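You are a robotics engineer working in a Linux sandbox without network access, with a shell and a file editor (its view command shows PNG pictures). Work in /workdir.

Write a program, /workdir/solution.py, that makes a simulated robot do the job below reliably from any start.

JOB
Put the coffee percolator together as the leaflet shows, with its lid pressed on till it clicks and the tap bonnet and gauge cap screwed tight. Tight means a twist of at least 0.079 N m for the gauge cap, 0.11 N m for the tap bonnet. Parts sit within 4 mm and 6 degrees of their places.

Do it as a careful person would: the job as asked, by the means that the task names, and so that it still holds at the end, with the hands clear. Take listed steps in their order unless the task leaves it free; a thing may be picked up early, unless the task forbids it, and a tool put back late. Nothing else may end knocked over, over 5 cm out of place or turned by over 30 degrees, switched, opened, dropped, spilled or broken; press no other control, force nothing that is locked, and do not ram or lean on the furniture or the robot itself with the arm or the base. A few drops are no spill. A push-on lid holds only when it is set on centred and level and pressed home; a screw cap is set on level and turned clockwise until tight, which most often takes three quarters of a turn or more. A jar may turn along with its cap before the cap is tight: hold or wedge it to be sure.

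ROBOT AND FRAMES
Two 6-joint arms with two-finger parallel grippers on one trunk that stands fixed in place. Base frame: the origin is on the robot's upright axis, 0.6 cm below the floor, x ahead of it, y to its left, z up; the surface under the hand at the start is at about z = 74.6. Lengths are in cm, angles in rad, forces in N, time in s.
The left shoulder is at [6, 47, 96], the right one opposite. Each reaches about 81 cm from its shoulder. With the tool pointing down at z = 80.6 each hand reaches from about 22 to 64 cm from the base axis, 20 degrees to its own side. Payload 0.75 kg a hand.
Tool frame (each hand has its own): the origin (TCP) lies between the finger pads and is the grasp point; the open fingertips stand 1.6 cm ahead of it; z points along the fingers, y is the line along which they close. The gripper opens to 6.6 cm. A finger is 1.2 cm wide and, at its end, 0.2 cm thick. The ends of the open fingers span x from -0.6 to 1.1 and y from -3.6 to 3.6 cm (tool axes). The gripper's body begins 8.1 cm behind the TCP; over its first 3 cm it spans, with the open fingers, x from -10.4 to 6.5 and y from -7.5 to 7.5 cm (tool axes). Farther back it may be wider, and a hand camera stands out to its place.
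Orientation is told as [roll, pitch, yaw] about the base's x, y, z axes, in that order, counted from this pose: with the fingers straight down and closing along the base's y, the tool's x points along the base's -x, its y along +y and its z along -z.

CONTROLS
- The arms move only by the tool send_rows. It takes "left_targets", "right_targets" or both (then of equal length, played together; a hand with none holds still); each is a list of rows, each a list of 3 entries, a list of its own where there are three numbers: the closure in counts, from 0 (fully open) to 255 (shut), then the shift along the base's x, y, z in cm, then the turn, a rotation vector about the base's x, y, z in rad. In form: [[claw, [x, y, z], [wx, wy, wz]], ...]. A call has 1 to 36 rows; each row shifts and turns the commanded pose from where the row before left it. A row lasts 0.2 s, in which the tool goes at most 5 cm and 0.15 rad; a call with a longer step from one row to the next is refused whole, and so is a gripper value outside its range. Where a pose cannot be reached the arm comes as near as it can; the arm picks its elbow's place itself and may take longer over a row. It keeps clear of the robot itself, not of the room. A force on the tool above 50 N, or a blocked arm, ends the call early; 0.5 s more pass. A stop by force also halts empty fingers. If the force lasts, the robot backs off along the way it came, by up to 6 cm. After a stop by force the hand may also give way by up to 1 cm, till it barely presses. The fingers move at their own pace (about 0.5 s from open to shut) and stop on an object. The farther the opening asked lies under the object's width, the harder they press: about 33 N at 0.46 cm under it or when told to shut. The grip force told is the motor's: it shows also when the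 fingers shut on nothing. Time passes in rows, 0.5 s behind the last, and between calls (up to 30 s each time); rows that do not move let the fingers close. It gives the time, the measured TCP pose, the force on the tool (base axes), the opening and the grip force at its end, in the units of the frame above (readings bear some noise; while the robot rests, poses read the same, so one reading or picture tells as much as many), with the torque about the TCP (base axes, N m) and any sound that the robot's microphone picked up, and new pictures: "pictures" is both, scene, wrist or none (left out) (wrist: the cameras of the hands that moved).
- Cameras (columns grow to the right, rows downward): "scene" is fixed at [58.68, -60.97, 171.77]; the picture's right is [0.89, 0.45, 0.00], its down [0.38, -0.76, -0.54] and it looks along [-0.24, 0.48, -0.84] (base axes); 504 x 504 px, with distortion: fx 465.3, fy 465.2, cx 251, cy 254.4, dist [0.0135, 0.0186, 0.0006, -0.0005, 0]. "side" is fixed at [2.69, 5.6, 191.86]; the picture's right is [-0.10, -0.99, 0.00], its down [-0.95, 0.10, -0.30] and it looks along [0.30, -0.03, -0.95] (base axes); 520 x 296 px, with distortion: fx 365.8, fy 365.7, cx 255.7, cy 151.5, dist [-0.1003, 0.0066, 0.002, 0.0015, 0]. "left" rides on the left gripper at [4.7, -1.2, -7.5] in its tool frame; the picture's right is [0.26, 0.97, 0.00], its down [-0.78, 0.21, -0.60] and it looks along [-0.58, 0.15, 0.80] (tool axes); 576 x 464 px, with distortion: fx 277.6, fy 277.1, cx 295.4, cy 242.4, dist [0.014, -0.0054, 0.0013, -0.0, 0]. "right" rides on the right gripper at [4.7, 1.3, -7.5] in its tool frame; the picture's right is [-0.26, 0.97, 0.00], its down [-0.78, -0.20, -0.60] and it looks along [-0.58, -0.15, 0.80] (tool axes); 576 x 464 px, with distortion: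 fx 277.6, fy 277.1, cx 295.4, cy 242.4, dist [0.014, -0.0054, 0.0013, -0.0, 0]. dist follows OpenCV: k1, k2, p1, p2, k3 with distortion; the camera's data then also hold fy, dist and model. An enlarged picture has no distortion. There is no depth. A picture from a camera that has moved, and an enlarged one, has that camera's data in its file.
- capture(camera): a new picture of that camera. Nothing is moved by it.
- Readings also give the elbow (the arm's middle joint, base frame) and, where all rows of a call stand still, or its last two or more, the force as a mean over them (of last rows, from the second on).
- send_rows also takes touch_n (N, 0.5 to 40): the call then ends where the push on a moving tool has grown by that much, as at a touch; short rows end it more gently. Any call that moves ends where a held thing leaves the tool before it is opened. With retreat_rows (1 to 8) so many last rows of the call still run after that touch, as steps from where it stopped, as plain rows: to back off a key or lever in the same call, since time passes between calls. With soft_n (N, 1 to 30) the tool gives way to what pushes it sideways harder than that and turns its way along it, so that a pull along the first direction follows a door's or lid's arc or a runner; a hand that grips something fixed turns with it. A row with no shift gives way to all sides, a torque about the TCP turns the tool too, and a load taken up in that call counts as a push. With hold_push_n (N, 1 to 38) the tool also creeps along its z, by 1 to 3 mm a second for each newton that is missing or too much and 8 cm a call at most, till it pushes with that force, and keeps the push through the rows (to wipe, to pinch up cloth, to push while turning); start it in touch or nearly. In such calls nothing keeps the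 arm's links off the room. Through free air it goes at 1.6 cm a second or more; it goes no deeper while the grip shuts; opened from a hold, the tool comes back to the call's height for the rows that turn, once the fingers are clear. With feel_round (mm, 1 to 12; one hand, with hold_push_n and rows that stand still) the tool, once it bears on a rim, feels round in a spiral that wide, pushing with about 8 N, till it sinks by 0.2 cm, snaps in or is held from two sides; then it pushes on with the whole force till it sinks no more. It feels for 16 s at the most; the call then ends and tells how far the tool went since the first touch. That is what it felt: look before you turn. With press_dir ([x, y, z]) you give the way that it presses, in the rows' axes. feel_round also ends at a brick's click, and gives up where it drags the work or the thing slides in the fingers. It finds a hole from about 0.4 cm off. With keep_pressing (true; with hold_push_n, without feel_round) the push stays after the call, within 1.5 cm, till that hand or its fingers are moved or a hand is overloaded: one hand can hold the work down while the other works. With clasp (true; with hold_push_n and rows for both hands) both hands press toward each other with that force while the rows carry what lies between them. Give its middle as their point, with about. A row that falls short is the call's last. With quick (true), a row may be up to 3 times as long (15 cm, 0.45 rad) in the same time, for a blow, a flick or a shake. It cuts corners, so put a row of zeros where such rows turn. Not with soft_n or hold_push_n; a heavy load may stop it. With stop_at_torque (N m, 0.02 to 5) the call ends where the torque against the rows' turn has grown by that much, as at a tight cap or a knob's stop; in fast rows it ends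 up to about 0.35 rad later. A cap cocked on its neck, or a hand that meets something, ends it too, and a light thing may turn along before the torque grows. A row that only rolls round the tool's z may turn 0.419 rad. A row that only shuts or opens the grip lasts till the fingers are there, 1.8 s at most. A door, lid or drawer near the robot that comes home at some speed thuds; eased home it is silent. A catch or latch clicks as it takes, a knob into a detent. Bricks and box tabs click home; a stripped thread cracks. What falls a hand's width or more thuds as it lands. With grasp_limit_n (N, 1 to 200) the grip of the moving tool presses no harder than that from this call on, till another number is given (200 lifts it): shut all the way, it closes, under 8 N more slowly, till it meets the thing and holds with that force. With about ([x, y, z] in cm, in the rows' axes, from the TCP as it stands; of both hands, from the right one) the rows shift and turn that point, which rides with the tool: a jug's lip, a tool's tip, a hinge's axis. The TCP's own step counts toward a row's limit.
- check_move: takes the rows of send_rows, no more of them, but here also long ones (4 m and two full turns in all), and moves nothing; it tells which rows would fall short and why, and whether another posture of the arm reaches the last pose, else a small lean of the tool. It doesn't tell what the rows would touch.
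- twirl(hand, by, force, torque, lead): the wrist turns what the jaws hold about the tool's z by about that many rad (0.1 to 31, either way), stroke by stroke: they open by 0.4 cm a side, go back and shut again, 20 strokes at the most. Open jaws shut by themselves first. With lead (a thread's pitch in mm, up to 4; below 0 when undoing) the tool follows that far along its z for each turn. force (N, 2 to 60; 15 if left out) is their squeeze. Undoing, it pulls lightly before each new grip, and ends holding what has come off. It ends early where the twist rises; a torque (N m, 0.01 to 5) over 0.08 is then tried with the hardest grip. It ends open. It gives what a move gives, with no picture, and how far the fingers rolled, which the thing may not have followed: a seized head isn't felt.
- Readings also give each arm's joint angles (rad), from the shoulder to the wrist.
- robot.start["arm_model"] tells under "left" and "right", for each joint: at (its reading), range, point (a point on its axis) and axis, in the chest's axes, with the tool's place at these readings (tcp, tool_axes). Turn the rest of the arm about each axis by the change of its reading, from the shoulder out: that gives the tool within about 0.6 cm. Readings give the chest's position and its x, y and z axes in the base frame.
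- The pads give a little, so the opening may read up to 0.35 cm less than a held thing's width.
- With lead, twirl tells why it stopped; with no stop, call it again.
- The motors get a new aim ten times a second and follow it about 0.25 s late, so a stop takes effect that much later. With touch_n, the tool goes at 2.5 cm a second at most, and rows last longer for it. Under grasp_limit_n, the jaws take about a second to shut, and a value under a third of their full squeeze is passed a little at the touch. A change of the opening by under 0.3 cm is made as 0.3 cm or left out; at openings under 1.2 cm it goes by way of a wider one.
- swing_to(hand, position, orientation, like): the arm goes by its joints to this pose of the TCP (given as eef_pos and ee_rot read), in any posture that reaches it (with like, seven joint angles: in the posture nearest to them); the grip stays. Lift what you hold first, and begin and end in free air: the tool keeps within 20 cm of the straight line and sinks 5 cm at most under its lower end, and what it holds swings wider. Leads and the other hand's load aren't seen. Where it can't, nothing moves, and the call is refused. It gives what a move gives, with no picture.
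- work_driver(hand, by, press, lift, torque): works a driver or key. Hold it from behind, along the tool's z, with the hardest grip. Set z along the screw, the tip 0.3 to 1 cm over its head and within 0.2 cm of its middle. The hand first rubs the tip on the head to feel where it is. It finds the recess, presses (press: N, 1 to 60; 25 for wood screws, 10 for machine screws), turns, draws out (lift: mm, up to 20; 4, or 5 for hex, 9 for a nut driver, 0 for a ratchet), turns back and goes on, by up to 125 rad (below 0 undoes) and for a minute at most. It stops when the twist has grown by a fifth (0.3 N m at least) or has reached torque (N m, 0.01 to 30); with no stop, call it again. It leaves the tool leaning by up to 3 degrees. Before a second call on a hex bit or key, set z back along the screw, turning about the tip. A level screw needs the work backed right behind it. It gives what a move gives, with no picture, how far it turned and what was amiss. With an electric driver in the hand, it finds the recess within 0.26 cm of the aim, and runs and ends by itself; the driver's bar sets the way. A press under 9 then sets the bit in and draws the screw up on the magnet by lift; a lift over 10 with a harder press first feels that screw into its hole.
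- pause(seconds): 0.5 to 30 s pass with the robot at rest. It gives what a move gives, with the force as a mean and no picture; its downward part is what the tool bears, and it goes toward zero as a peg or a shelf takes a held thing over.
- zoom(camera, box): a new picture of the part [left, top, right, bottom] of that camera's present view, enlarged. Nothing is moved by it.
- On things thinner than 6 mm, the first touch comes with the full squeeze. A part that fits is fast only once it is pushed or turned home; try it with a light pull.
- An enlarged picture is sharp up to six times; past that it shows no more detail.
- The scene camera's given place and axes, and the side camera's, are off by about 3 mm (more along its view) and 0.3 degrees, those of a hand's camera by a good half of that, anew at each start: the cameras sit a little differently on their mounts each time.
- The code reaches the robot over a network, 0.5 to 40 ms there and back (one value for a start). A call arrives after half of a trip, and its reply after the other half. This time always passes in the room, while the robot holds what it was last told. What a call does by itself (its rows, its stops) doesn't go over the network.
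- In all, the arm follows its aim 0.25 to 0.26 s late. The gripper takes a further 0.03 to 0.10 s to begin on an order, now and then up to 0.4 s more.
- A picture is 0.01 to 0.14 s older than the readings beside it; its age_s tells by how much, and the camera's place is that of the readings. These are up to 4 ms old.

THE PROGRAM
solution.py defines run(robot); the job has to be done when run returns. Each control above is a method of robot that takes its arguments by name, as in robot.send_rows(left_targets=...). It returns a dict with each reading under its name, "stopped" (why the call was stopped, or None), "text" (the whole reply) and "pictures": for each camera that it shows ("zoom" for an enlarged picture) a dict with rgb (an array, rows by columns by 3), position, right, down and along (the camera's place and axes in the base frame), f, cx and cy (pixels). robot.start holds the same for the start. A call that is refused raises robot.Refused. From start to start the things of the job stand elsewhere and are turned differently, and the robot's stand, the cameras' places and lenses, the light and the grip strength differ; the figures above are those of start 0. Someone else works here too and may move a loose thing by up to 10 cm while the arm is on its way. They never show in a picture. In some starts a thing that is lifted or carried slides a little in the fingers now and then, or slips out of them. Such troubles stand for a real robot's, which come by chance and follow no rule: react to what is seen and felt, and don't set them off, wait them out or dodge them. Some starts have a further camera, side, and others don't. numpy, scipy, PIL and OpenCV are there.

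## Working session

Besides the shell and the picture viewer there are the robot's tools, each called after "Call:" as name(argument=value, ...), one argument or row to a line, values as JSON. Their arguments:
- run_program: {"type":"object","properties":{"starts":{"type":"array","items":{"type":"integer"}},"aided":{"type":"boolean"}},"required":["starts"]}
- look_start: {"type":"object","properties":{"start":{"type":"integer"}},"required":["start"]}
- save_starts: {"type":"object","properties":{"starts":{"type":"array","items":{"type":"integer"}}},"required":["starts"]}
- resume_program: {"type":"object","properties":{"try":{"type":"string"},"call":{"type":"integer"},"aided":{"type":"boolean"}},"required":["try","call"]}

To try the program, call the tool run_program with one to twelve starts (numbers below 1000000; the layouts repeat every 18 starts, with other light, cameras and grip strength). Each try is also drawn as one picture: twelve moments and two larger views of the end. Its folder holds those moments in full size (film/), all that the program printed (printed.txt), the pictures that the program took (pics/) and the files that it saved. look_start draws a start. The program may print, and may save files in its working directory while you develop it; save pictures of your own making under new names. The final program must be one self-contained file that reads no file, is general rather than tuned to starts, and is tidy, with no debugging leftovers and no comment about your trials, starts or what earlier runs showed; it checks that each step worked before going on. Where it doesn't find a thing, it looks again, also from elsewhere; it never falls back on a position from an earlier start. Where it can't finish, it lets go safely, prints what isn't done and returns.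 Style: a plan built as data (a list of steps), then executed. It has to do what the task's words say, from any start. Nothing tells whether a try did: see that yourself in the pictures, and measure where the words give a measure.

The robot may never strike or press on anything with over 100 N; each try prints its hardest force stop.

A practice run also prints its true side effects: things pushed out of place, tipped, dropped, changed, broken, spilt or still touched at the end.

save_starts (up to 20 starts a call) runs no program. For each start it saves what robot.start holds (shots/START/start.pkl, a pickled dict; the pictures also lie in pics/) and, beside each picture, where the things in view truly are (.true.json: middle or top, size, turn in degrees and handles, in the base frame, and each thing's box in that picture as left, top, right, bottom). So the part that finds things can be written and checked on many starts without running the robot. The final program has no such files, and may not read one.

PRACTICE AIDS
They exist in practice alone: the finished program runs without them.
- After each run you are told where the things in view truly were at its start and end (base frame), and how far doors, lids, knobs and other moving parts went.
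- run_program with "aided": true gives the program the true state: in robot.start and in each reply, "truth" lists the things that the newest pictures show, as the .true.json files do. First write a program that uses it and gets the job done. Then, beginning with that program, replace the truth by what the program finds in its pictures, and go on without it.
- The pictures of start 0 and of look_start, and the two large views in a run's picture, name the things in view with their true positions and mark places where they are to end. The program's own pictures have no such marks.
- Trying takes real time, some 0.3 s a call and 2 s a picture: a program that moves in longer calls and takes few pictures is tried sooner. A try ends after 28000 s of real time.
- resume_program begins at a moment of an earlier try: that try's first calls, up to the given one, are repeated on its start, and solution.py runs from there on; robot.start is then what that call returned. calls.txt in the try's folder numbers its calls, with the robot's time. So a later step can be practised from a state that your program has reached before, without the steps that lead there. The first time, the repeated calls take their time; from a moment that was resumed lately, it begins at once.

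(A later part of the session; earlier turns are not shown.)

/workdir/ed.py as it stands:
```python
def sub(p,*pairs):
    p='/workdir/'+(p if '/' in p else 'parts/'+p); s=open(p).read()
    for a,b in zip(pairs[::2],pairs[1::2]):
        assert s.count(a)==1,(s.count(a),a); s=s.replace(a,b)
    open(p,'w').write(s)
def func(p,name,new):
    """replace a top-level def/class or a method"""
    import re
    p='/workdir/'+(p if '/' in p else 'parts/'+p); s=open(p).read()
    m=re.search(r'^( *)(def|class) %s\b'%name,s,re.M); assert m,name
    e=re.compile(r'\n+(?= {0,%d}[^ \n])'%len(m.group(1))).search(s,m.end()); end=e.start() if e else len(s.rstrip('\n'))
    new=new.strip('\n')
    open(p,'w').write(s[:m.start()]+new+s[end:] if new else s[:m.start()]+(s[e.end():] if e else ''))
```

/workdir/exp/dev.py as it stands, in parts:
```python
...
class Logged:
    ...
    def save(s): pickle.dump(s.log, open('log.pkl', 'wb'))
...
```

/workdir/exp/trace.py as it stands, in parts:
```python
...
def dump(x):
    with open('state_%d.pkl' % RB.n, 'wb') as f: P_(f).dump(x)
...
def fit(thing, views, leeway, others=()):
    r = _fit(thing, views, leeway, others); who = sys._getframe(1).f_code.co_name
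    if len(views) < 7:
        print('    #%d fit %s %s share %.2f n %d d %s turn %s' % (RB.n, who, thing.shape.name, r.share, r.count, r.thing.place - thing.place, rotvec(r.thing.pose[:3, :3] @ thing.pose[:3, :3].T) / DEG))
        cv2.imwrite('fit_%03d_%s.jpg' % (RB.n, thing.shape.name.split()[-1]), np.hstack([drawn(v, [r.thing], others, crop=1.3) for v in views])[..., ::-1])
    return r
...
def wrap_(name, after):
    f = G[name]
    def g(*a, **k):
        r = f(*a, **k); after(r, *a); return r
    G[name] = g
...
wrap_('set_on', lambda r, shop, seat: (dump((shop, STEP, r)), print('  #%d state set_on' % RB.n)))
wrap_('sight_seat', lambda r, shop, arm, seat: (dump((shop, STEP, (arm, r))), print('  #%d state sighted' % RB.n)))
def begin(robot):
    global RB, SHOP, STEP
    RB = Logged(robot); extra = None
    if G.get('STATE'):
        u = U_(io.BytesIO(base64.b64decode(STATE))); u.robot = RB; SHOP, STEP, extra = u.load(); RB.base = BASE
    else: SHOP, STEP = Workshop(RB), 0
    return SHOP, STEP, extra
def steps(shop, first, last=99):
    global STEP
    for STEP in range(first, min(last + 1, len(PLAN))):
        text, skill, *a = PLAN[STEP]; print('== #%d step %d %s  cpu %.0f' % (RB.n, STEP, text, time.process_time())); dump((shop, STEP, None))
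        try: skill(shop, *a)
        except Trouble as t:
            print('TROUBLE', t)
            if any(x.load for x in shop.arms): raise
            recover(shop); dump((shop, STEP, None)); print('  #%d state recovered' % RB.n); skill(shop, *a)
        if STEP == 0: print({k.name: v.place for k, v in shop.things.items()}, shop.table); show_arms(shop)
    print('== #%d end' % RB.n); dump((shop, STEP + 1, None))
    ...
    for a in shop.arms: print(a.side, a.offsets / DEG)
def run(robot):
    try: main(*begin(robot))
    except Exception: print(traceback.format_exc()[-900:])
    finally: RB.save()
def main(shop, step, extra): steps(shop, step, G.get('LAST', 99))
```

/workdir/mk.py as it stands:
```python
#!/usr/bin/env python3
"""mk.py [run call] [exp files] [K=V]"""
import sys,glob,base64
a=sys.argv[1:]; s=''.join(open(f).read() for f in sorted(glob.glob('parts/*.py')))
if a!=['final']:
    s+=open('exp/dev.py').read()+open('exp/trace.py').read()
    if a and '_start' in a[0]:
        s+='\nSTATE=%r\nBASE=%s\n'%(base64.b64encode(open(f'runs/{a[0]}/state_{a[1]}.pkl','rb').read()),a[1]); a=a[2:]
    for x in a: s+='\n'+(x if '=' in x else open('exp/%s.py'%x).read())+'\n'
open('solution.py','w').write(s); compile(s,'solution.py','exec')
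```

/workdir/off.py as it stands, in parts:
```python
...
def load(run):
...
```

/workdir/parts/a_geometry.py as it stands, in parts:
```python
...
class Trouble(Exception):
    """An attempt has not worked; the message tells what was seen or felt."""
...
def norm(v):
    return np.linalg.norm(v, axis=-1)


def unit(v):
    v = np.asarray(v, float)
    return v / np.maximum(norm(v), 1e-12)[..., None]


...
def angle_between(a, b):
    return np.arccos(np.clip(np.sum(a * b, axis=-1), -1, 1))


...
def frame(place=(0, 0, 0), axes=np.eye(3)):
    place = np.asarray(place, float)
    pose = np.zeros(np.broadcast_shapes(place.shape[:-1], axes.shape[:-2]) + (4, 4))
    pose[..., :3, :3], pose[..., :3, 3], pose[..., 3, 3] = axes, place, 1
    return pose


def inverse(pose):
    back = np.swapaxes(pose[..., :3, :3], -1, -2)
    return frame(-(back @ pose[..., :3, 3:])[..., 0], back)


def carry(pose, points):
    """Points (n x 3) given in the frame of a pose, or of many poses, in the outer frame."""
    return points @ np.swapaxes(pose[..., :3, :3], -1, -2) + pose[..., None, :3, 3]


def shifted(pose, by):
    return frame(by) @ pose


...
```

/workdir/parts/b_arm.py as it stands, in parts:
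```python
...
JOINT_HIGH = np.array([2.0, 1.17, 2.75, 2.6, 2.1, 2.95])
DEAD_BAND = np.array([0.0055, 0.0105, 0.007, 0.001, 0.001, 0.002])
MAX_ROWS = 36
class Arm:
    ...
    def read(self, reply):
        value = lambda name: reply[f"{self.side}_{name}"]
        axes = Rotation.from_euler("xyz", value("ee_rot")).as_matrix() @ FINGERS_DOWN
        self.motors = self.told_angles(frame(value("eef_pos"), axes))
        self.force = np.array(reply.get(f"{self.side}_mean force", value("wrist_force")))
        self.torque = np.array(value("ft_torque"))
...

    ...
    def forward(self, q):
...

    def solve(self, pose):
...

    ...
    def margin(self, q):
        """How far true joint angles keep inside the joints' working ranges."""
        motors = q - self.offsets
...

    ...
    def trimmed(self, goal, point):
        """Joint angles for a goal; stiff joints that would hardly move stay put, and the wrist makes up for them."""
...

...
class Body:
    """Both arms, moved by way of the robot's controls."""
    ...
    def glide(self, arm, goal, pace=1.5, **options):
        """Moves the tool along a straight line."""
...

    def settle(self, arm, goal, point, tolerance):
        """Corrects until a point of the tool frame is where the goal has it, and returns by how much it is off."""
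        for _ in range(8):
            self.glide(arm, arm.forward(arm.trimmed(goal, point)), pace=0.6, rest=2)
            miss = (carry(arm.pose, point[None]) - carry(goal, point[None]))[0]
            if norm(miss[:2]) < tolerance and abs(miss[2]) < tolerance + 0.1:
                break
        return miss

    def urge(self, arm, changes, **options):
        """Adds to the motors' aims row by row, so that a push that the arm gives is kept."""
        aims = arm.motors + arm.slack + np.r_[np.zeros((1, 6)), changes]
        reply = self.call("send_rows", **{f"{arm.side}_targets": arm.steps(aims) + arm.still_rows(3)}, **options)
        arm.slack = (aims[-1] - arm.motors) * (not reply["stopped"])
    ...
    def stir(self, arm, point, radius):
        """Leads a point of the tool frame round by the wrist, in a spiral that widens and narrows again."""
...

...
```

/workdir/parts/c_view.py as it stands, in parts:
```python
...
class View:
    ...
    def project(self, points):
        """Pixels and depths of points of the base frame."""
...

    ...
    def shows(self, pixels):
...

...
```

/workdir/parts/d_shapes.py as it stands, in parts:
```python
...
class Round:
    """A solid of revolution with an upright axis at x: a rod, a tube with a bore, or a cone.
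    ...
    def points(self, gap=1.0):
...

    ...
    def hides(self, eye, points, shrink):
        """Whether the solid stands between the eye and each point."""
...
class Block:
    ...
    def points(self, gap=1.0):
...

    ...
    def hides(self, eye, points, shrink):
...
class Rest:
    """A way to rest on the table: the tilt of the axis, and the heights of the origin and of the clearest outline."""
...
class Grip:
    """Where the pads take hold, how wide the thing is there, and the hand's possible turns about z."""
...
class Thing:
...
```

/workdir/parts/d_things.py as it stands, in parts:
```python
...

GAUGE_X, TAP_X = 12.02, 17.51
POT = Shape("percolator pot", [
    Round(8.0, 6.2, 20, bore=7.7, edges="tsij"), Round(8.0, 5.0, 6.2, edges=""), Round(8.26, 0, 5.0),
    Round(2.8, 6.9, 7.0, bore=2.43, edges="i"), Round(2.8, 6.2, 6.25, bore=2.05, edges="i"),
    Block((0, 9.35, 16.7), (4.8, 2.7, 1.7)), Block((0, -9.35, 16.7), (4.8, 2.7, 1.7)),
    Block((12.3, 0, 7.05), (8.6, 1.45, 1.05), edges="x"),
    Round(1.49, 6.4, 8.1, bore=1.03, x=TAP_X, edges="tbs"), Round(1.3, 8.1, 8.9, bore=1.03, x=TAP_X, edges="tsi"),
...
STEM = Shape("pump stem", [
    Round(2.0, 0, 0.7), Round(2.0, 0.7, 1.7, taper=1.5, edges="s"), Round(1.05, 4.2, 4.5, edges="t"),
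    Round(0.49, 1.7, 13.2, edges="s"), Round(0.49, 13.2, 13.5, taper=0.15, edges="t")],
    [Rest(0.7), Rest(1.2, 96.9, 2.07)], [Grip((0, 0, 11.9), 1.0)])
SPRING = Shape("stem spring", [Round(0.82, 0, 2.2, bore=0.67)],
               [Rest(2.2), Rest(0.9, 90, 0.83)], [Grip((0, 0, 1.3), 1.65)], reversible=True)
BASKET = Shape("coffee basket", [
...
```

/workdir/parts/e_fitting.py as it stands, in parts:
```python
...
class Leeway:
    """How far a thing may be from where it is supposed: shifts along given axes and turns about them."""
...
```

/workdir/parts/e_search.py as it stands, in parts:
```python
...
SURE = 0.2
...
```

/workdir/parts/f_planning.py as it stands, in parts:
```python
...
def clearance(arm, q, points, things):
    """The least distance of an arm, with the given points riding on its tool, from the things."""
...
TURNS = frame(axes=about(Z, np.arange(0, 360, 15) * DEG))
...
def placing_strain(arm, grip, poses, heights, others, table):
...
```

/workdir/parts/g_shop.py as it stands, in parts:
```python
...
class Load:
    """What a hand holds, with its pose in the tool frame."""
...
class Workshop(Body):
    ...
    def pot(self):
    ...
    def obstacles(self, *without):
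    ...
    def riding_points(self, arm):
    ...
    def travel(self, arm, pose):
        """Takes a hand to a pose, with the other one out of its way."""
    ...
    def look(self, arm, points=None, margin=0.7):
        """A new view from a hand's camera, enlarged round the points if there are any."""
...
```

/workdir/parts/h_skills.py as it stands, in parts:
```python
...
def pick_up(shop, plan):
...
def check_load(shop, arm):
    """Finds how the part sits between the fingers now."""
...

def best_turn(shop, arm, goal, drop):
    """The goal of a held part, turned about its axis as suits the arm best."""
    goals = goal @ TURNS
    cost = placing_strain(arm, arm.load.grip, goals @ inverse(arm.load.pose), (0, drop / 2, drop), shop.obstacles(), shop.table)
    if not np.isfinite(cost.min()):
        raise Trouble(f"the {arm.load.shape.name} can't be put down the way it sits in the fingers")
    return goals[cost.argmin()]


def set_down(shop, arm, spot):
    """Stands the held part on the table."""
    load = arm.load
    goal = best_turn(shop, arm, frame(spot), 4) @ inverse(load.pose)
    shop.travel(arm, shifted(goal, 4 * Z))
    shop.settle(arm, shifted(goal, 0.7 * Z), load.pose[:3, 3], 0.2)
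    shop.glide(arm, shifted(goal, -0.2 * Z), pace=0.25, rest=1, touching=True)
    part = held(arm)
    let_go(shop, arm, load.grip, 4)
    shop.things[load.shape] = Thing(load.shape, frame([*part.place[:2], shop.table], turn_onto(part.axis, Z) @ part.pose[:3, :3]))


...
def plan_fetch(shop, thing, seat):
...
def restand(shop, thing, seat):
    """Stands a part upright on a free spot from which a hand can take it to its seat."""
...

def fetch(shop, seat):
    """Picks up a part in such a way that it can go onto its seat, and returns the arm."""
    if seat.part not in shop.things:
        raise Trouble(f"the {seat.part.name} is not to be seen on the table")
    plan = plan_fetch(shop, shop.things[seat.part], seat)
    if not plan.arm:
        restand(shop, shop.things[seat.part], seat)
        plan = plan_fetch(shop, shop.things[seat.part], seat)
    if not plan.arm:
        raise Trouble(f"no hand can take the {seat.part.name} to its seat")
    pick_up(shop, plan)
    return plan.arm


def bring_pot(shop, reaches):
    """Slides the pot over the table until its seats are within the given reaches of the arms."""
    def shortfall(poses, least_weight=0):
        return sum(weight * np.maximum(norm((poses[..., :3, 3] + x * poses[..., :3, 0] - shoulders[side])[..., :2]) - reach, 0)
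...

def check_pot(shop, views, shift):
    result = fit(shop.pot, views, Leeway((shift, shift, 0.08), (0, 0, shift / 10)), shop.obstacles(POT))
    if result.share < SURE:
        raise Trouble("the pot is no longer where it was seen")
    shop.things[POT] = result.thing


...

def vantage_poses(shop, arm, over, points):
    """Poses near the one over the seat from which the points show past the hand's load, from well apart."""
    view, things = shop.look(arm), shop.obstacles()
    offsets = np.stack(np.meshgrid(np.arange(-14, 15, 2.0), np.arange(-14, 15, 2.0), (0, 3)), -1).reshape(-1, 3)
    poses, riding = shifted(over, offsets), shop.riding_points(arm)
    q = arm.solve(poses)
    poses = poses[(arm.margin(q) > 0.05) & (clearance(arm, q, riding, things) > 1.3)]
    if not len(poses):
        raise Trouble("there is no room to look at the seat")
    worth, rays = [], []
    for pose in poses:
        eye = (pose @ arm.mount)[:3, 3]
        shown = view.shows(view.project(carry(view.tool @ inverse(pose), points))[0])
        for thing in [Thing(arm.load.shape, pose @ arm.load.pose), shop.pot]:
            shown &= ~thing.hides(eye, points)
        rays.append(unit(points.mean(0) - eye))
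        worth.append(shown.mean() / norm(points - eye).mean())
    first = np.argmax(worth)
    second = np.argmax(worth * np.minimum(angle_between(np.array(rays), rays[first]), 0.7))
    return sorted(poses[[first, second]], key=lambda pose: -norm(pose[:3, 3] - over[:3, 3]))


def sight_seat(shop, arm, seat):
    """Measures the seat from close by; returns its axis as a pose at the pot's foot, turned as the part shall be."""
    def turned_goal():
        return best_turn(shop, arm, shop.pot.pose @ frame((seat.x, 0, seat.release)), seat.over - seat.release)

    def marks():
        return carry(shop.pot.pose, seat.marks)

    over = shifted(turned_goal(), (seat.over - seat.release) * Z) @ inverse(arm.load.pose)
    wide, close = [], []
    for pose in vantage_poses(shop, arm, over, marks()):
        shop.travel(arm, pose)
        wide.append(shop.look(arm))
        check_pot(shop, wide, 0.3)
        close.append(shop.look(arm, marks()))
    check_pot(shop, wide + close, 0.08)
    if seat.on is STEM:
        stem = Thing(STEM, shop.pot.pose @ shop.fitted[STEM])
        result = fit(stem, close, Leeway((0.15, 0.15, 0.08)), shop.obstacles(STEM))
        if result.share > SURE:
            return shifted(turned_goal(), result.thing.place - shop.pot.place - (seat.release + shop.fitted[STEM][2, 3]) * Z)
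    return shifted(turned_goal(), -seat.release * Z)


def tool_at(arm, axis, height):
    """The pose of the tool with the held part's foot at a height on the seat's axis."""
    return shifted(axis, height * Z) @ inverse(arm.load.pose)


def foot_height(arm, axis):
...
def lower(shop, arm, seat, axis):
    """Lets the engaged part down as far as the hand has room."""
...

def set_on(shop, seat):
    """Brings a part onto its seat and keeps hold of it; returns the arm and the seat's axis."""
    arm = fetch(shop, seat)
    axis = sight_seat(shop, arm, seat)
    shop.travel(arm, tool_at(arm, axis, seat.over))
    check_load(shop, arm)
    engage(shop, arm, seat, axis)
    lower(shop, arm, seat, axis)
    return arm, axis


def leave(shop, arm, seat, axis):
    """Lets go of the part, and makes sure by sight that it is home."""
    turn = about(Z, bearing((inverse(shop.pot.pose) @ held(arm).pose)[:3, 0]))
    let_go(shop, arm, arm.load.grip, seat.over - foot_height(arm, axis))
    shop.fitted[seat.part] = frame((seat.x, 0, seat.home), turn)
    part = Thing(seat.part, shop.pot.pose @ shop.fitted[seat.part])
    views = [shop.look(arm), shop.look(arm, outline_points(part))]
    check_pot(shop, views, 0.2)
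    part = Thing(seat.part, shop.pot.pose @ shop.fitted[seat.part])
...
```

View /workdir/v/a.png

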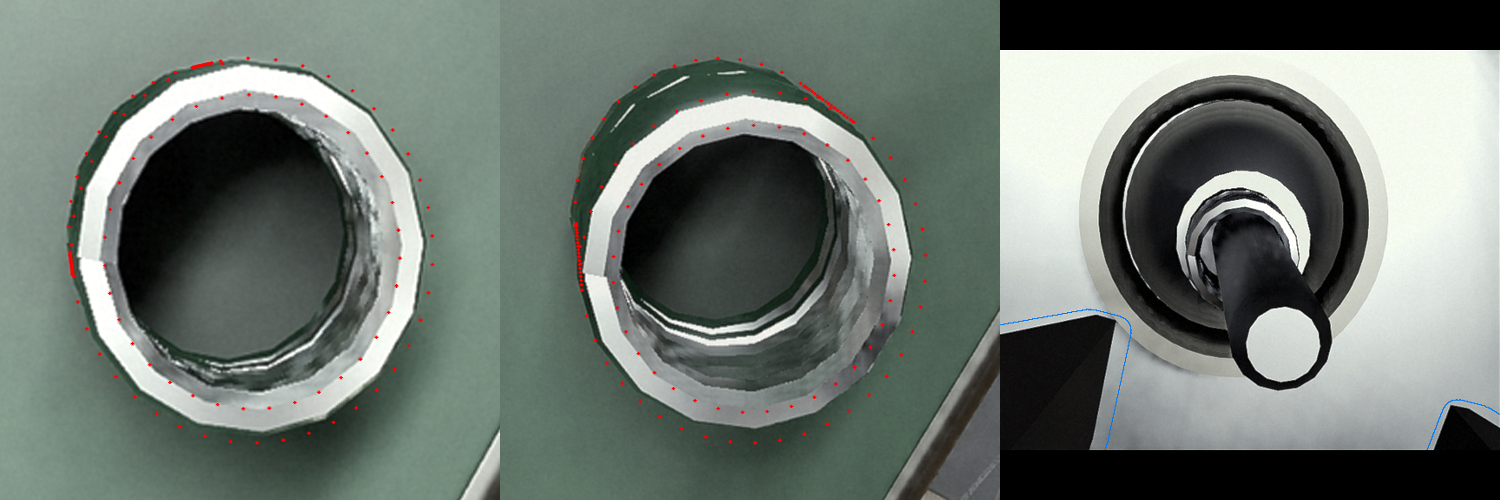

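```bash
cd /workdir && python3 - <<'E'
from ed import *
sub('d_things.py','Round(0.82, 0, 2.2, bore=0.67)','Round(0.79, 0, 2.05, bore=0.67)','[Rest(2.2), Rest(0.9, 90, 0.83)], [Grip((0, 0, 1.3), 1.65)]','[Rest(2.05), Rest(0.9, 90, 0.83)], [Grip((0, 0, 1.3), 1.65)]')
sub('exp/dev.py','5.35','5.13')
sub('exp/trace.py','if len(views) < 7:','if len(views) < 7 and (leeway.shifts[0] != 0.04 or r.share < .35):',
'''def run(robot):
    try: main(*begin(robot))
    except Exception: print(traceback.format_exc()[-900:])
    finally: RB.save()
''','''_print = print; OUT = []
def print(*a, file=None):
    if file: return _print(*a, file=file)
    if not OUT: OUT.append(open('out.txt', 'w'))
    _print(*a, file=OUT[0], flush=True)
def run(robot):
    try: main(*begin(robot))
    except Exception: print(traceback.format_exc()[-500:]); _print('#%d' % RB.n, traceback.format_exc().split('\\n')[-2])
    finally: RB.save()
''')
E
./mk.py LAST=7
```

```text
(no output)
```

Call:
run_program(
  starts=[0],
  aided=true,
)

```text
start 0: the program ran to its end; ended at 353 s after 179 calls; force stops 0; side effects: none; picture: runs/018_start0/film.png
truly, at the start (base frame, cm): percolator pot middle [49.8, -0.7, 84.6], turned -96.0 degrees; pump stem middle [35.6, 30.5, 81.4], turned -108.0 degrees; stem spring middle [29.3, 10.7, 75.7], turned 29.0 degrees; coffee basket middle [44.0, 19.8, 76.9], turned -177.0 degrees; water spreader middle [46.3, 34.0, 75.3], turned 74.0 degrees; gauge tube middle [48.0, -38.4, 80.3], turned -93.0 degrees; tap seal middle [38.3, -42.0, 75.7], turned 46.0 degrees; percolator lid middle [43.1, -22.9, 76.9], turned 88.0 degrees; gauge cap middle [43.0, -47.7, 75.7], turned 136.0 degrees; tap bonnet middle [33.1, -36.0, 76.4], turned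 -12.0 degrees; tube holder middle [48.0, -38.4, 76.1], turned -93.0 degrees; leaflet middle [62.1, -37.5, 87.9], turned 88.0 degrees; leaflet middle [65.6, 36.4, 87.9], turned -92.0 degrees
truly, at the end (base frame, cm): percolator pot middle [36.8, -0.1, 84.6], turned -79.0 degrees; pump stem middle [41.8, 0.9, 87.4], turned 130.0 degrees; coffee basket middle [41.8, 0.9, 89.6], turned -60.0 degrees; water spreader middle [38.6, 21.1, 75.3], turned 25.0 degrees; gauge tube middle [48.0, -38.4, 80.3], turned -93.0 degrees; tap seal middle [38.3, -42.0, 75.7], turned 46.0 degrees; percolator lid middle [43.1, -22.9, 76.9], turned 88.0 degrees; gauge cap middle [43.0, -47.7, 75.7], turned 136.0 degrees; tap bonnet middle [33.1, -36.0, 76.4], turned -12.0 degrees; leaflet middle [65.6, 36.4, 87.9], turned -92.0 degrees; tube holder middle [48.0, -38.4, 76.1], turned -93.0 degrees
#179 <run_path>.Trouble: stopped in row 16 (left hand): the held thing left the tool; the commanded pose is now the measured one
```

```bash
cd /workdir && grep -v "fit take_hold\|fit check_load" runs/018_start0/out.txt | tr -s ' ' | cut -c1-150 | tail -n +12
```

```text
== #32 step 2 stand the pump stem in the well cpu 69
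 #37 settle tol 0.330 in 1: [ 0.16 -0.02 -0.13]
 #41 settle tol 0.080 in 3: [-0.02 0.04 -0.11]
 #43 hold left pump stem pitch 30 opening 0.86 q [-0.78 0.26 1.97 0.48 1.22 -2.3 ]
 #44 glide pick_up miss [ 0.18 -0.07 0.02] turn [ 0. -0.25 -0.21] F [-0.52 -0.33 -1.94] in pot [ 0.43 -30.18 4.03]
 #45 load at [ 0.31 -0.03 1.11] axis [-0.5 -0. -0.87]
 #49 fit check_pot percolator pot share 0.57 n 122 d [-0.12 -0. 0.06] turn [0. 0. 1.03]
 #53 fit check_pot percolator pot share 0.52 n 289 d [ 0.02 -0.01 0.03] turn [0. 0. 0.47]
 #54 fit check_pot percolator pot share 0.46 n 319 d [-0.01 0. -0.01] turn [ 0. 0. -0.04]
 #54 state sighted
 #57 load at [ 0.33 -0.02 1.09] axis [-0.49 -0. -0.87]
 #58 settle tol 0.200 in 1: [0.06 0.11 0.2 ]
 #66 settle tol 0.120 in 8: [ 0.05 0.11 -0.17]
 #69 settle tol 0.120 in 3: [-0.06 -0.01 0. ]
 #70 glide engage miss [ 0.01 -0.11 0.08] turn [-0.28 -0.12 -0.21] F [ 1.9 -0.7 0. ] in pot [0.08 0.11 6.48]
 #71 glide lower miss [ 0.01 -0.07 0.13] turn [-0.13 -0.21 -0.13] F [ 1.8 -0.1 0.9] in pot [0.01 0.07 5.98]
 #71 state set_on
 #73 glide let_go miss [ 0.06 -0.46 -0.08] turn [-0.06 0.34 -0.03] F [-2.76 3.42 -2.54] 
 #75 fit check_pot percolator pot share 0.65 n 119 d [ 0.05 -0.05 -0.03] turn [0. 0. 0.21]
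 #75 fit leave pump stem share 0.00 n 0 d [0. 0. 0.] turn [0. 0. 0.]
 #75 TRUE in pot (array([0.05, 0.07, 6.05]), 0)
== #75 step 3 slide the spring onto the stem cpu 73
 #79 settle tol 0.330 in 1: [-0.04 -0.03 0.11]
 #82 settle tol 0.080 in 2: [-0.03 0.07 -0.04]
 #84 hold left stem spring pitch 15 opening 1.55 q [-1.12 0.59 1.76 0.35 0.84 -1.85]
 #85 glide pick_up miss [ 0.03 -0.02 -0.14] turn [ 0.12 0.04 -0.01] F [-0.02 0.26 -1.48] in pot [ 10.06 -12.29 3.84]
 #86 load at [ 0.31 -0.02 1.19] axis [-0.24 -0. -0.97]
 #91 fit check_pot percolator pot share 0.52 n 107 d [0.02 0. 0.04] turn [ 0. 0. -1.92]
 #95 fit check_pot percolator pot share 0.51 n 165 d [ 0. -0. -0.01] turn [ 0. 0. -0.2]
 #96 fit check_pot percolator pot share 0.49 n 172 d [ 0. -0. -0.] turn [ 0. 0. -0.01]
 #96 fit sight_seat pump stem share 0.45 n 42 d [-0.16 0. -0.01] turn [0. 0. 0.]
 #96 state sighted
 #98 load at [ 0.32 -0.02 1.17] axis [-0.24 -0. -0.97]
 #99 settle tol 0.200 in 1: [-0.1 0.03 -0.12]
 #105 settle tol 0.120 in 6: [-0.06 0.07 -0.08]
 #112 settle tol 0.090 in 7: [-0.04 0.07 0.11]
 #113 glide engage miss [ 0.06 -0.09 0.36] turn [-0.25 -0.06 -0.07] F [-0.1 0. 1.5] in pot [ 0.14 -0.01 19.25]
 #115 glide lower miss [-0.06 -0.1 0.46] turn [-0.26 -0.19 -0.13] F [-0.4 -0.7 1.4] in pot [ 0.24 0.06 17.52]
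 #116 glide lower miss [-0.14 0. -0.21] turn [ 0.18 0.17 -0.21] F [-0.6 0.7 0.9] in pot [ 0.3 -0.06 15.37]
 #117 glide lower miss [-0.11 -0.03 0.14] turn [-0.11 0.07 0.01] F [-0.6 -0.8 0.8] in pot [ 0.27 -0.02 14.25]
 #118 glide lower miss [-0.08 -0.07 -0.04] turn [-0.19 -0.01 -0.08] F [ 0.5 -0.4 1.5] in pot [ 0.25 0.02 12.59]
 #118 state set_on
 #120 glide let_go miss [ 0.03 -0.17 -0.3 ] turn [-0.1 -0.14 -0.1 ] F [-3.74 4.35 -1.32] 
 #122 fit check_pot percolator pot share 0.58 n 129 d [ 0.01 -0. -0.01] turn [0. 0. 0.02]
 #122 fit leave stem spring share 0.54 n 96 d [0. 0.01 0.21] turn [-0.68 -1.33 -0. ]
 #122 TRUE in pot (array([-0.07, -0.01, 10.58]), 0)
== #122 step 4 slide the basket onto the stem cpu 76
 #127 settle tol 0.330 in 1: [0.19 0.17 0.37]
 #130 settle tol 0.080 in 2: [ 0.01 -0.04 -0.1 ]
 #132 hold left coffee basket pitch 15 opening 1.55 q [-0.55 0.73 1.4 -0.19 1.21 2.45]
 #133 glide pick_up miss [ 0.08 -0.03 -0.39] turn [0.19 0.16 0.01] F [-0.6 0.36 -2.2 ] in pot [ -5.56 -18.23 3.59]
 #134 load at [ 0.28 -0.02 1.12] axis [-0.26 -0.01 -0.97]
 #140 fit check_pot percolator pot share 0.34 n 29 d [-0.21 -0.1 -0.05] turn [0. 0. 0.]
 #144 fit check_pot percolator pot share 0.39 n 43 d [ 0.15 0.1 -0.15] turn [0. 0. 0.01]
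 #145 fit check_pot percolator pot share 0.40 n 44 d [ 0. -0. -0.01] turn [ 0. 0. -0.01]
 #145 fit sight_seat pump stem share 0.60 n 50 d [-0.07 -0. 0.18] turn [0. 0. 0.]
 #145 state sighted
 #148 load at [ 0.29 -0.02 1.12] axis [-0.26 -0.01 -0.97]
 #149 settle tol 0.200 in 1: [ 0.12 0.1 -0.06]
 #150 settle tol 0.120 in 1: [0.05 0.08 0.11]
 #154 settle tol 0.075 in 4: [-0.02 -0.01 0.13]
 #155 glide engage miss [-0.01 0.22 -0.37] turn [0.51 0.28 0.17] F [ 3. -4.6 -0.5] in pot [ 0.06 -0.23 18.71]
 #156 glide lower miss [-0.03 0.22 -0.6 ] turn [0.27 0.56 0.36] F [ 3.3 -4.3 1.6] in pot [ 0.06 -0.23 16.62]
 #157 glide lower miss [-0.01 0.12 -0.15] turn [ 0.29 -0.08 0.13] F [ 3. -4.2 0.3] in pot [ 0.06 -0.13 15.57]
 #158 glide lower miss [-0.05 0.09 0.03] turn [ 0.05 -0.06 0.22] F [ 1.7 -0.9 0.9] in pot [ 0.1 -0.11 14.26]
 #159 glide lower miss [-0.07 -0.01 0.25] turn [-0.12 -0.05 -0.42] F [ 0. -0.4 0.5] in pot [ 0.14 -0.01 12.98]
 #159 state set_on
 #161 glide let_go miss [-0.01 -0.11 0.06] turn [-0.09 -0.07 -0.18] F [-3.02 4.34 -1.55] 
 #163 fit check_pot percolator pot share 0.70 n 74 d [-0.06 0.05 0.22] turn [0. 0. 0.]
 #163 fit leave coffee basket share 0.64 n 248 d [-0.1 -0.02 -0.02] turn [-0.1 -0.74 0. ]
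 #163 TRUE in pot (array([ 0.03, -0.03, 12.75]), 0)
== #163 step 5 lay the spreader on the basket cpu 81
 #167 settle tol 0.330 in 1: [-0.13 -0.04 -0.03]
 #173 settle tol 0.080 in 5: [ 0.06 0.01 -0.1 ]
 #175 hold left water spreader pitch 15 opening 2.02 q [-0.4 0.65 1.66 0.24 1. -2.37]
 #176 glide pick_up miss [-0.06 -0.08 -0.3 ] turn [-0.12 0.3 0.09] F [-0.39 -0.33 -1.81] in pot [-10.54 -31.65 3.72]
 #177 load at [ 0.4 -0.02 1.16] axis [-0.25 0.01 -0.97]
 #179 send_rows heard: thud / stopped in row 16 (left hand): the held thing left the tool; the commanded pose is now the measured one
TROUBLE stopped in row 16 (left hand): the held thing left the tool; the commanded pose is now the measured one
^^^^^^^^^^^^^^^^^^^^^^^^^^^^^^^^^^^^^^
 File "solution.py", line 303, in swing
 return self.play({arm: np.linspace(arm.joints, q, count + 1)[1:] for arm, q in goals.items()}, **options)
 ~~~~~~~~~^^^^^^^^^^^^^^^^^^^^^^^^^^^^^^^^^^^^^^^^^^^^^^^^^^^^^^^^^^^^^^^^^^^^^^^^^^^^^^^^^^^^^^^^^
 File "solution.py", line 266, in play
 raise Trouble(reply["stopped"])
<run_path>.Trouble: stopped in row 16 (left hand): the held thing left the tool; the commanded pose is now the measured one
```

```bash
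cd /workdir && sed -i "s/,'tq',-100.*$/,'F',a.force)/; s/%6.1f/%4.0f/" t8.py && (python3 t8.py 018_start0 left 58 72;python3 t8.py 018_start0 left 99 118; python3 t8.py 018_start0 left 149 159) | cut -c1-100
```

```text
 58 24 dc [ -14    4  445   18 -438] dm [  -4   -6  443   21 -446] lag [ -10    9    2   -3    8] F 
 59  4 dc [   0   16    0   -4  -11] dm [  -1   15    7   -4  -11] lag [  -8   11   -5   -3    9] F 
 60  3 dc [  -0   -0  -11    5    7] dm [   1    1   -1   -4    5] lag [  -9    9  -15    6   11] F 
 61  3 dc [   0    0   -8    6    0] dm [  -1    1   -5   11    0] lag [  -8    8  -17    1   11] F 
 62  3 dc [  -0    0    0   -4   -5] dm [   1    1   -8   -1    4] lag [  -9    7  -10   -2    2] F 
 63  3 dc [  -0   -0   17   -4   -5] dm [  -0    2    1   -0   -8] lag [  -9    5    6   -6    4] F 
 64  3 dc [   0    0    0   -4    8] dm [   0   -1    9   -8   -2] lag [  -9    6   -3   -2   15] F 
 65  3 dc [  -0    0  -17    5    5] dm [  -1   -1   -4    2   13] lag [  -8    7  -16    2    6] F 
 66  3 dc [   0    0   -0    4  -10] dm [  -0    0   -1    9   -6] lag [  -8    7  -15   -3    3] F 
 67  3 dc [  -0   -0   21   -4  -12] dm [   0    1    5   -8  -18] lag [  -9    6    1    1    9] F 
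 68  3 dc [   0   -0    0    4    9] dm [  -0    0    2   12    8] lag [  -8    6   -1   -7    9] F 
 69  3 dc [   0    0    0   -8   -1] dm [  -0    0    0   -9   -1] lag [  -8    6   -1   -6    9] F 
 70  8 dc [  -0   13   20    2  -27] dm [   0    6   20   -2  -32] lag [  -8   13   -2   -2   13] F 
 71  4 dc [   2    5   11   -0  -17] dm [   0    5    9    4  -14] lag [  -7   13   -1   -6   10] F 
 72  4 dc [  -0   -3   -0    0   -1] dm [   1    1    1   -3   -2] lag [  -8    9   -2   -3   11] F 
 99  4 dc [   0  -11   54    3  -49] dm [  -0  -18   69    0  -58] lag [   0    6  -15    3   10] F 
100  3 dc [  -0   24   12    3  -14] dm [  -1   -2   32    4  -30] lag [   1   32  -35    2   26] F 
101  3 dc [   0    7  -32    0   19] dm [  -0    1  -26    0   27] lag [   1   38  -40    1   17] F 
102  3 dc [  -0    5   -0   -0   -6] dm [   1    9  -11    3   -7] lag [  -0   34  -30   -2   17] F 
103  3 dc [  -0   -0   24   -5   -3] dm [  -0    1   21   -2   -1] lag [   0   34  -27   -5   15] F 
104  3 dc [   0  -24  -18   -2   -2] dm [  -0    0  -12   -2   -4] lag [   0    9  -33   -5   17] F 
105  3 dc [   0   -5   18    1    3] dm [   0   -2    3   -0    8] lag [   0    7  -18   -3   11] F 
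106  3 dc [  -0   -0   17    0  -21] dm [  -0    0    6    0  -17] lag [   0    6   -6   -4    8] F 
107  3 dc [  -0    0   11    0   -3] dm [  -0    1   20   -0  -11] lag [   0    5  -14   -3   15] F 
108  3 dc [   0   -4  -20    1    8] dm [  -0   -1  -15   -0   18] lag [   1    2  -19   -3    5] F 
109  3 dc [  -0   -0   19    2  -11] dm [   0   -7   20    0  -24] lag [   0    8  -20   -1   19] F 
110  3 dc [   0    0  -24    1   15] dm [  -1   -2  -21    7   24] lag [   1   11  -24   -7    9] F 
111  3 dc [  -0   22   18   -3  -10] dm [   0    1   24   -5  -22] lag [   1   32  -29   -5   20] F 
112  3 dc [   0    5  -27    1   12] dm [   0   -1  -12    2   10] lag [   1   38  -44   -6   22] F 
113  8 dc [  -0   -1   50    0  -37] dm [   1    0   22   -2  -26] lag [   0   36  -16   -3   11] F 
114 36 dc [   0    0   -0    0    0] dm [  -2    2   19    1  -10] lag [   2   34  -35   -5   20] F 
115  6 dc [   2    7   48   -4  -55] dm [   0   -0   36   -2  -48] lag [   4   41  -23   -6   14] F 
116  8 dc [   2   11   44    0  -49] dm [   0   12   49   -1  -51] lag [   6   41  -28   -5   15] F 
117  6 dc [   2    8   31    1  -42] dm [   0    4   32   -1  -41] lag [   7   45  -29   -3   14] F 
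118  7 dc [   1   15   28    2  -42] dm [  -0   12   34   -0  -49] lag [   8   47  -35   -1   21] F 
149  3 dc [  14  -14   37   -9  -25] dm [   4  -13   36    0  -24] lag [  10   -1    0   -9   -1] F 
150  3 dc [  -0   -5   27   -7  -23] dm [   3  -14   41   -9  -34] lag [   8    8  -13   -7    9] F 
151  3 dc [  -0   26   -1   -4   -1] dm [   0    3    0   -6    1] lag [   7   31  -15   -5    8] F 
152  3 dc [   0    4   -0    1   -2] dm [  -0    0    2    0   -2] lag [   7   36  -17   -4    8] F 
153  3 dc [   0    4   -0    1   -2] dm [   0    2   -2    0   -2] lag [   7   38  -16   -3    7] F 
154  3 dc [  -0    0   -0    1    1] dm [   0   -0    4   -0   -2] lag [   7   39  -20   -2   11] F 
155  8 dc [  -0  -25   51   -0  -40] dm [   1   -1   47    2  -36] lag [   6   15  -16   -4    7] F 
156  7 dc [ -10    3   57    6  -57] dm [  -0    2   66    0  -66] lag [  -4   15  -25    3   15] F 
157  5 dc [  -4   -0   36    4  -43] dm [  -4   -1   37    9  -43] lag [  -4   16  -27   -2   16] F 
158  6 dc [   1   27   35   -5  -43] dm [   0    2   41   -2  -46] lag [  -3   41  -33   -6   18] F 
159  7 dc [   1   13   30   -3  -41] dm [   0    8   29   -5  -39] lag [  -3   46  -32   -3   16] F 
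```

```bash
cd /workdir && python3 - <<'E'
from ed import *
sub('b_arm.py','0.0055, 0.0105, 0.007, 0.001','0.0055, 0.012, 0.007, 0.001')
func('b_arm.py','settle','''
    def settle(self, arm, goal, point, tolerance):
        """Corrects until a point of the tool frame is where the goal has it, and returns by how much it is off.

        Every move ends with some scatter, so a correction goes only part of the way.
        """
        for share in (1, 0.8, 0.6, 0.5, 0.5, 0.5, 0.5, 0.5):
            self.glide(arm, arm.forward(arm.joints + share * (arm.trimmed(goal, point) - arm.joints)), pace=0.6, rest=2)
            miss = (carry(arm.pose, point[None]) - carry(goal, point[None]))[0]
            if norm(miss[:2]) < tolerance and abs(miss[2]) < tolerance + 0.1:
                break
        return miss
''')
func('h_skills.py','vantage_poses','''
def vantage_poses(shop, arm, near, points, count):
    """Poses near a given one from which the points show past the hand and its load, each from another side."""
    view, things = shop.look(arm), shop.obstacles()
    offsets = np.stack(np.meshgrid(np.arange(-14, 15, 2.0), np.arange(-14, 15, 2.0), (0, 3, 7)), -1).reshape(-1, 3)
    poses = shifted(near, offsets)
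    poses = poses[arm.margin(arm.solve(poses)) > 0.05]
    poses = poses[clearance(arm, arm.solve(poses), shop.riding_points(arm), things) > 1.3]
    if not len(poses):
        raise Trouble("there is no room to look at the seat")
    worth, rays = [], []
    for pose in poses:
        eye = (pose @ arm.mount)[:3, 3]
        pixels, depth = view.project(carry(view.tool @ inverse(pose), points))
        shown = view.shows(pixels) * np.exp(-norm((pixels - view.centre) / view.size) ** 2)
        for thing in [shop.pot, *(Thing(load.shape, pose @ arm.load.pose) for load in view.loads)]:
            shown *= ~thing.hides(eye, points)
        rays.append(unit(points.mean(0) - eye))
        worth.append(shown.mean() / (norm(points - eye).mean() + 0.3 * norm(pose[:3, 3] - arm.pose[:3, 3])))
    chosen = [np.argmax(worth)]
    while len(chosen) < count:
        worth = worth * np.minimum(angle_between(np.array(rays), rays[chosen[-1]]), 0.7)
        chosen.append(np.argmax(worth))
    return poses[chosen]


def sight_seat(shop, arm, seat, near, count):
    """Measures from close by where the pot is, and the stem in it if the part goes onto that."""
    wide, close = [], []
    for pose in vantage_poses(shop, arm, near, carry(shop.pot.pose, seat.marks), count):
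        shop.travel(arm, pose)
        wide.append(shop.look(arm))
        check_pot(shop, wide, 0.25, 0.05 * (len(wide) - 1))
        close.append(shop.look(arm, carry(shop.pot.pose, seat.marks)))
    measure_seat(shop, seat, wide + close, 0.06 * (count - 1))


def measure_seat(shop, seat, views, rise):
    if seat.on is POT:
        return check_pot(shop, views, 0.08, rise)
    stem = Thing(STEM, shop.pot.pose @ shop.fitted[STEM])
    result = fit(stem, views, Leeway((0.1, 0.1, rise)), shop.obstacles(STEM))
    if result.share < SURE:
        raise Trouble("the stem doesn't stand in the pot")
    shop.fitted[STEM] = inverse(shop.pot.pose) @ result.thing.pose


def seat_axis(shop, arm, seat):
    """The seat's axis as a pose at the pot's foot, turned as the held part shall be."""
    place = shop.fitted[STEM][:3, 3] - FLOOR * Z if seat.on is STEM else seat.x * X
    return shifted(best_turn(shop, arm, shop.pot.pose @ frame(place + seat.release * Z), seat.over - seat.release), -seat.release * Z)
''')
s=open('parts/h_skills.py').read(); i=s.index('def sight_seat(shop, arm, seat):'); j=s.index('def tool_at'); open('parts/h_skills.py','w').write(s[:i]+s[j:])
sub('h_skills.py','def check_pot(shop, views, shift):','def check_pot(shop, views, shift, rise=0.0):','Leeway((shift, shift, 0.08), (0, 0, shift / 10))','Leeway((shift, shift, rise), (0, 0, shift / 15))')
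sub('d_things.py','GAUGE_X, TAP_X = 12.02, 17.51','GAUGE_X, TAP_X, FLOOR = 12.02, 17.51, 6.0')
func('h_skills.py','fetch','''
def fetch(shop, seat):
    """Looks at the seat, then picks up its part in such a way that it can go onto it; returns the arm."""
    if seat.part not in shop.things:
        raise Trouble(f"the {seat.part.name} is not to be seen on the table")
    plan = plan_fetch(shop, shop.things[seat.part], seat)
    if not plan.arm:
        restand(shop, shop.things[seat.part], seat)
        plan = plan_fetch(shop, shop.things[seat.part], seat)
    if not plan.arm:
        raise Trouble(f"no hand can take the {seat.part.name} to its seat")
    goal = best_turn(shop, plan.arm, Load(seat.part, plan.grip, inverse(plan.grasp)),
                     shop.pot.pose @ frame((seat.x, 0, seat.release)), seat.over - seat.release)
    sight_seat(shop, plan.arm, seat, shifted(goal, (seat.over - seat.release) * Z) @ plan.grasp, 2)
    pick_up(shop, plan)
    return plan.arm
''')
func('h_skills.py','best_turn','''
def best_turn(shop, arm, load, goal, drop):
    """The goal of a held part, turned about its axis as suits the arm best."""
    goals = goal @ TURNS
    cost = placing_strain(arm, load.grip, goals @ inverse(load.pose), (0, drop / 2, drop), shop.obstacles(load.shape), shop.table)
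    if not np.isfinite(cost.min()):
        raise Trouble(f"the {load.shape.name} can't be put down the way it sits in the fingers")
    return goals[cost.argmin()]
''')
sub('h_skills.py','best_turn(shop, arm, frame(spot), 4)','best_turn(shop, arm, load, frame(spot), 4)',
'''    return shifted(best_turn(shop, arm, shop.pot.pose @ frame(place + seat.release * Z), seat.over - seat.release), -seat.release * Z)''',
'''    goal = best_turn(shop, arm, arm.load, shop.pot.pose @ frame(place + seat.release * Z), seat.over - seat.release)
    return shifted(goal, -seat.release * Z)''')
func('h_skills.py','set_on','''
def set_on(shop, seat):
    """Brings a part onto its seat and keeps hold of it; returns the arm and the seat's axis."""
    arm = fetch(shop, seat)
    axis = seat_axis(shop, arm, seat)
    if seat.part.radius > 5:
        sight_seat(shop, arm, seat, tool_at(arm, axis, seat.over), 1)
        axis = seat_axis(shop, arm, seat)
    shop.travel(arm, tool_at(arm, axis, seat.over))
    check_load(shop, arm)
    if seat.part.radius < 5:
        before = shop.pot.pose @ frame(shop.fitted[STEM][:3, 3] if seat.on is STEM else seat.x * X)
        measure_seat(shop, seat, [shop.look(arm), shop.look(arm, carry(shop.pot.pose, seat.marks))], 0)
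        after = shop.pot.pose @ frame(shop.fitted[STEM][:3, 3] if seat.on is STEM else seat.x * X)
        axis = shifted(axis, (after - before)[:3, 3])
    engage(shop, arm, seat, axis)
    lower(shop, arm, seat, axis)
    return arm, axis
''')
func('h_skills.py','engage','''
def ease_down(shop, arm, axis, height, overdrive):
    """Lets the part sink to a height, aiming no farther than so much under it; returns whether it got there."""
    start, q = arm.pose, arm.joints
    way, aimed = foot_height(arm, axis) - height, 0
    while foot_height(arm, axis) > height:
        sunk = start[2, 3] - arm.pose[2, 3]
        if aimed - sunk > overdrive - 0.05:
            return False
        depths = np.linspace(aimed, min(sunk + overdrive, max(way + 0.1, aimed + 0.15)), 6)
        path, aimed = arm.solve(shifted(start, -depths[:, None] * Z)), depths[-1]
        shop.urge(arm, path[1:] - path[0])
    return True


def engage(shop, arm, seat, axis):
    """Lowers the part into the seat's mouth; if it lands on the rim, the wrist stirs it lightly till it sinks."""
    foot = arm.load.pose[:3, 3]
    inside = seat.mouth - min(0.5, 0.7 * (seat.mouth - seat.release))
    for _ in range(3):
        for height, tolerance in ((1.4, 0.25), (0.8, 0.15), (0.35, 0.05 + 0.25 * seat.play)):
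            shop.settle(arm, tool_at(arm, axis, seat.mouth + height), foot, tolerance)
        shop.glide(arm, shifted(arm.pose, (seat.mouth - 0.1 - foot_height(arm, axis)) * Z), pace=0.15, touching=True)
        ease_down(shop, arm, axis, inside, 0.45)
        for radius in (0.15, 0.3, 0):
            if foot_height(arm, axis) < inside:
                return
            if radius:
                before = foot_height(arm, axis)
                shop.stir(arm, foot, radius)
                if foot_height(arm, axis) < before - 0.1:
                    ease_down(shop, arm, axis, inside, 0.35)
        shop.glide(arm, tool_at(arm, axis, seat.mouth + 1.5), pace=0.5, rest=3, touching=True)
        check_load(shop, arm)
    raise Trouble(f"the {seat.part.name} doesn't go into its seat")
''')
sub('exp/trace.py',"wrap_('sight_seat', lambda r, shop, arm, seat: (dump((shop, STEP, (arm, r))), print('  #%d state sighted' % RB.n)))",
'''_engage = engage
def engage(shop, arm, seat, axis):
    dump((shop, STEP, (arm, axis))); print('  #%d state before engage' % RB.n); return _engage(shop, arm, seat, axis)
_urge = Body.urge
def urge_(s, arm, *a, **k):
    try: return _urge(s, arm, *a, **k)
    finally: print('    #%d urge %s F %s T %s' % (RB.n, sys._getframe(1).f_code.co_name, arm.force, arm.torque), 'in pot %s' % (inverse(s.pot.pose) @ arm.pose @ (arm.load.pose if arm.load else frame(1.6 * Z)))[:3, 3], 'lag', (arm.forward(arm.joints + arm.slack) - arm.pose)[:3, 3])
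Body.urge = urge_''',"if any(x.load for x in shop.arms): raise","if any(x.load for x in shop.arms) and 'left the' not in str(t): raise")
E
./mk.py 018_start0 163 LAST=7
```

```text
(no output)
```

Call:
resume_program(
  try="018_start0",
  call=163,
  aided=true,
)

```text
start 0: the program ran to its end; ended at 367 s after 29 calls; force stops 0; side effects: perc spreader is still touched; picture: runs/019_start0/film.png
truly, at the start (base frame, cm): percolator pot middle [49.8, -0.7, 84.6], turned -96.0 degrees; pump stem middle [35.6, 30.5, 81.4], turned -108.0 degrees; stem spring middle [29.3, 10.7, 75.7], turned 29.0 degrees; coffee basket middle [44.0, 19.8, 76.9], turned -177.0 degrees; water spreader middle [46.3, 34.0, 75.3], turned 74.0 degrees; gauge tube middle [48.0, -38.4, 80.3], turned -93.0 degrees; tap seal middle [38.3, -42.0, 75.7], turned 46.0 degrees; percolator lid middle [43.1, -22.9, 76.9], turned 88.0 degrees; gauge cap middle [43.0, -47.7, 75.7], turned 136.0 degrees; tap bonnet middle [33.1, -36.0, 76.4], turned -12.0 degrees; tube holder middle [48.0, -38.4, 76.1], turned -93.0 degrees; leaflet middle [62.1, -37.5, 87.9], turned 88.0 degrees; leaflet middle [65.6, 36.4, 87.9], turned -92.0 degrees
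truly, at the end (base frame, cm): percolator pot middle [36.8, -0.1, 84.6], turned -79.0 degrees; pump stem middle [41.8, 0.9, 87.4], turned 130.0 degrees; coffee basket middle [41.8, 0.9, 89.6], turned -60.0 degrees; water spreader middle [48.1, 6.7, 97.2], turned -74.0 degrees; gauge tube middle [48.0, -38.4, 80.3], turned -93.0 degrees; tap seal middle [38.3, -42.0, 75.7], turned 46.0 degrees; percolator lid middle [43.1, -22.9, 76.9], turned 88.0 degrees; gauge cap middle [43.0, -47.7, 75.7], turned 136.0 degrees; tap bonnet middle [33.1, -36.0, 76.4], turned -12.0 degrees; leaflet middle [65.6, 36.4, 87.9], turned -92.0 degrees; brass cross middle [73.7, -11.8, 77.7], turned 88.0 degrees; tube holder middle [48.0, -38.4, 76.1], turned -93.0 degrees; communion tray middle [85.6, -1.4, 76.3], turned 88.0 degrees
#192 <run_path>.Trouble: the pot is no longer where it was seen
```

```bash
cd /workdir && cat > o <<'E'
#!/bin/bash
# o [pattern to drop] : newest out.txt
f=$(ls -d runs/*/ | tail -1)out.txt; grep -v "${1:-fit take_hold\|fit check_load}" $f | tr -s ' ' | sed 's/percolator //; s/ turn \[ *-\?0\. *-\?0\. *-\?0\. *\]//; s/\[ /[/g' | cut -c1-170
E
chmod +x o; ./o
```

```text
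== #163 step 5 lay the spreader on the basket cpu 1
 #166 fit check_pot pot share 0.60 n 56 d [0.08 -0.04 0. ] turn [0. 0. 0.68]
 #170 fit check_pot pot share 0.54 n 93 d [-0.04 0.02 0.03]
 #171 fit measure_seat pump stem share 0.66 n 71 d [-0.09 0.01 -0.04]
 #175 settle tol 0.330 in 1: [-0.08 0.01 0.09]
 #184 settle tol 0.080 in 8: [0.06 -0.04 0.06]
 #186 hold left water spreader pitch 15 opening 2.02 q [-0.4 0.64 1.66 0.24 1.01 -2.36]
 #187 glide pick_up miss [0.31 -0.06 -0.16] turn [0.09 -0.11 0.03] F [-0.22 0.32 -2.17] in pot [-11.17 -31.53 3.81]
 #188 load at [0.32 -0.02 1.31] axis [-0.25 0.01 -0.97]
 #192 fit check_pot pot share 0.00 n 0 d [0. 0. 0.]
TROUBLE the pot is no longer where it was seen

 File "solution.py", line 1594, in set_on
 sight_seat(shop, arm, seat, tool_at(arm, axis, seat.over), 1)
 ~~~~~~~~~~^^^^^^^^^^^^^^^^^^^^^^^^^^^^^^^^^^^^^^^^^^^^^^^^^^^
 File "solution.py", line 1509, in sight_seat
 check_pot(shop, wide, 0.25, 0.05 * (len(wide) - 1))
 ~~~~~~~~~^^^^^^^^^^^^^^^^^^^^^^^^^^^^^^^^^^^^^^^^^^
 File "solution.py", line 1472, in check_pot
 raise Trouble("the pot is no longer where it was seen")
<run_path>.Trouble: the pot is no longer where it was seen
```

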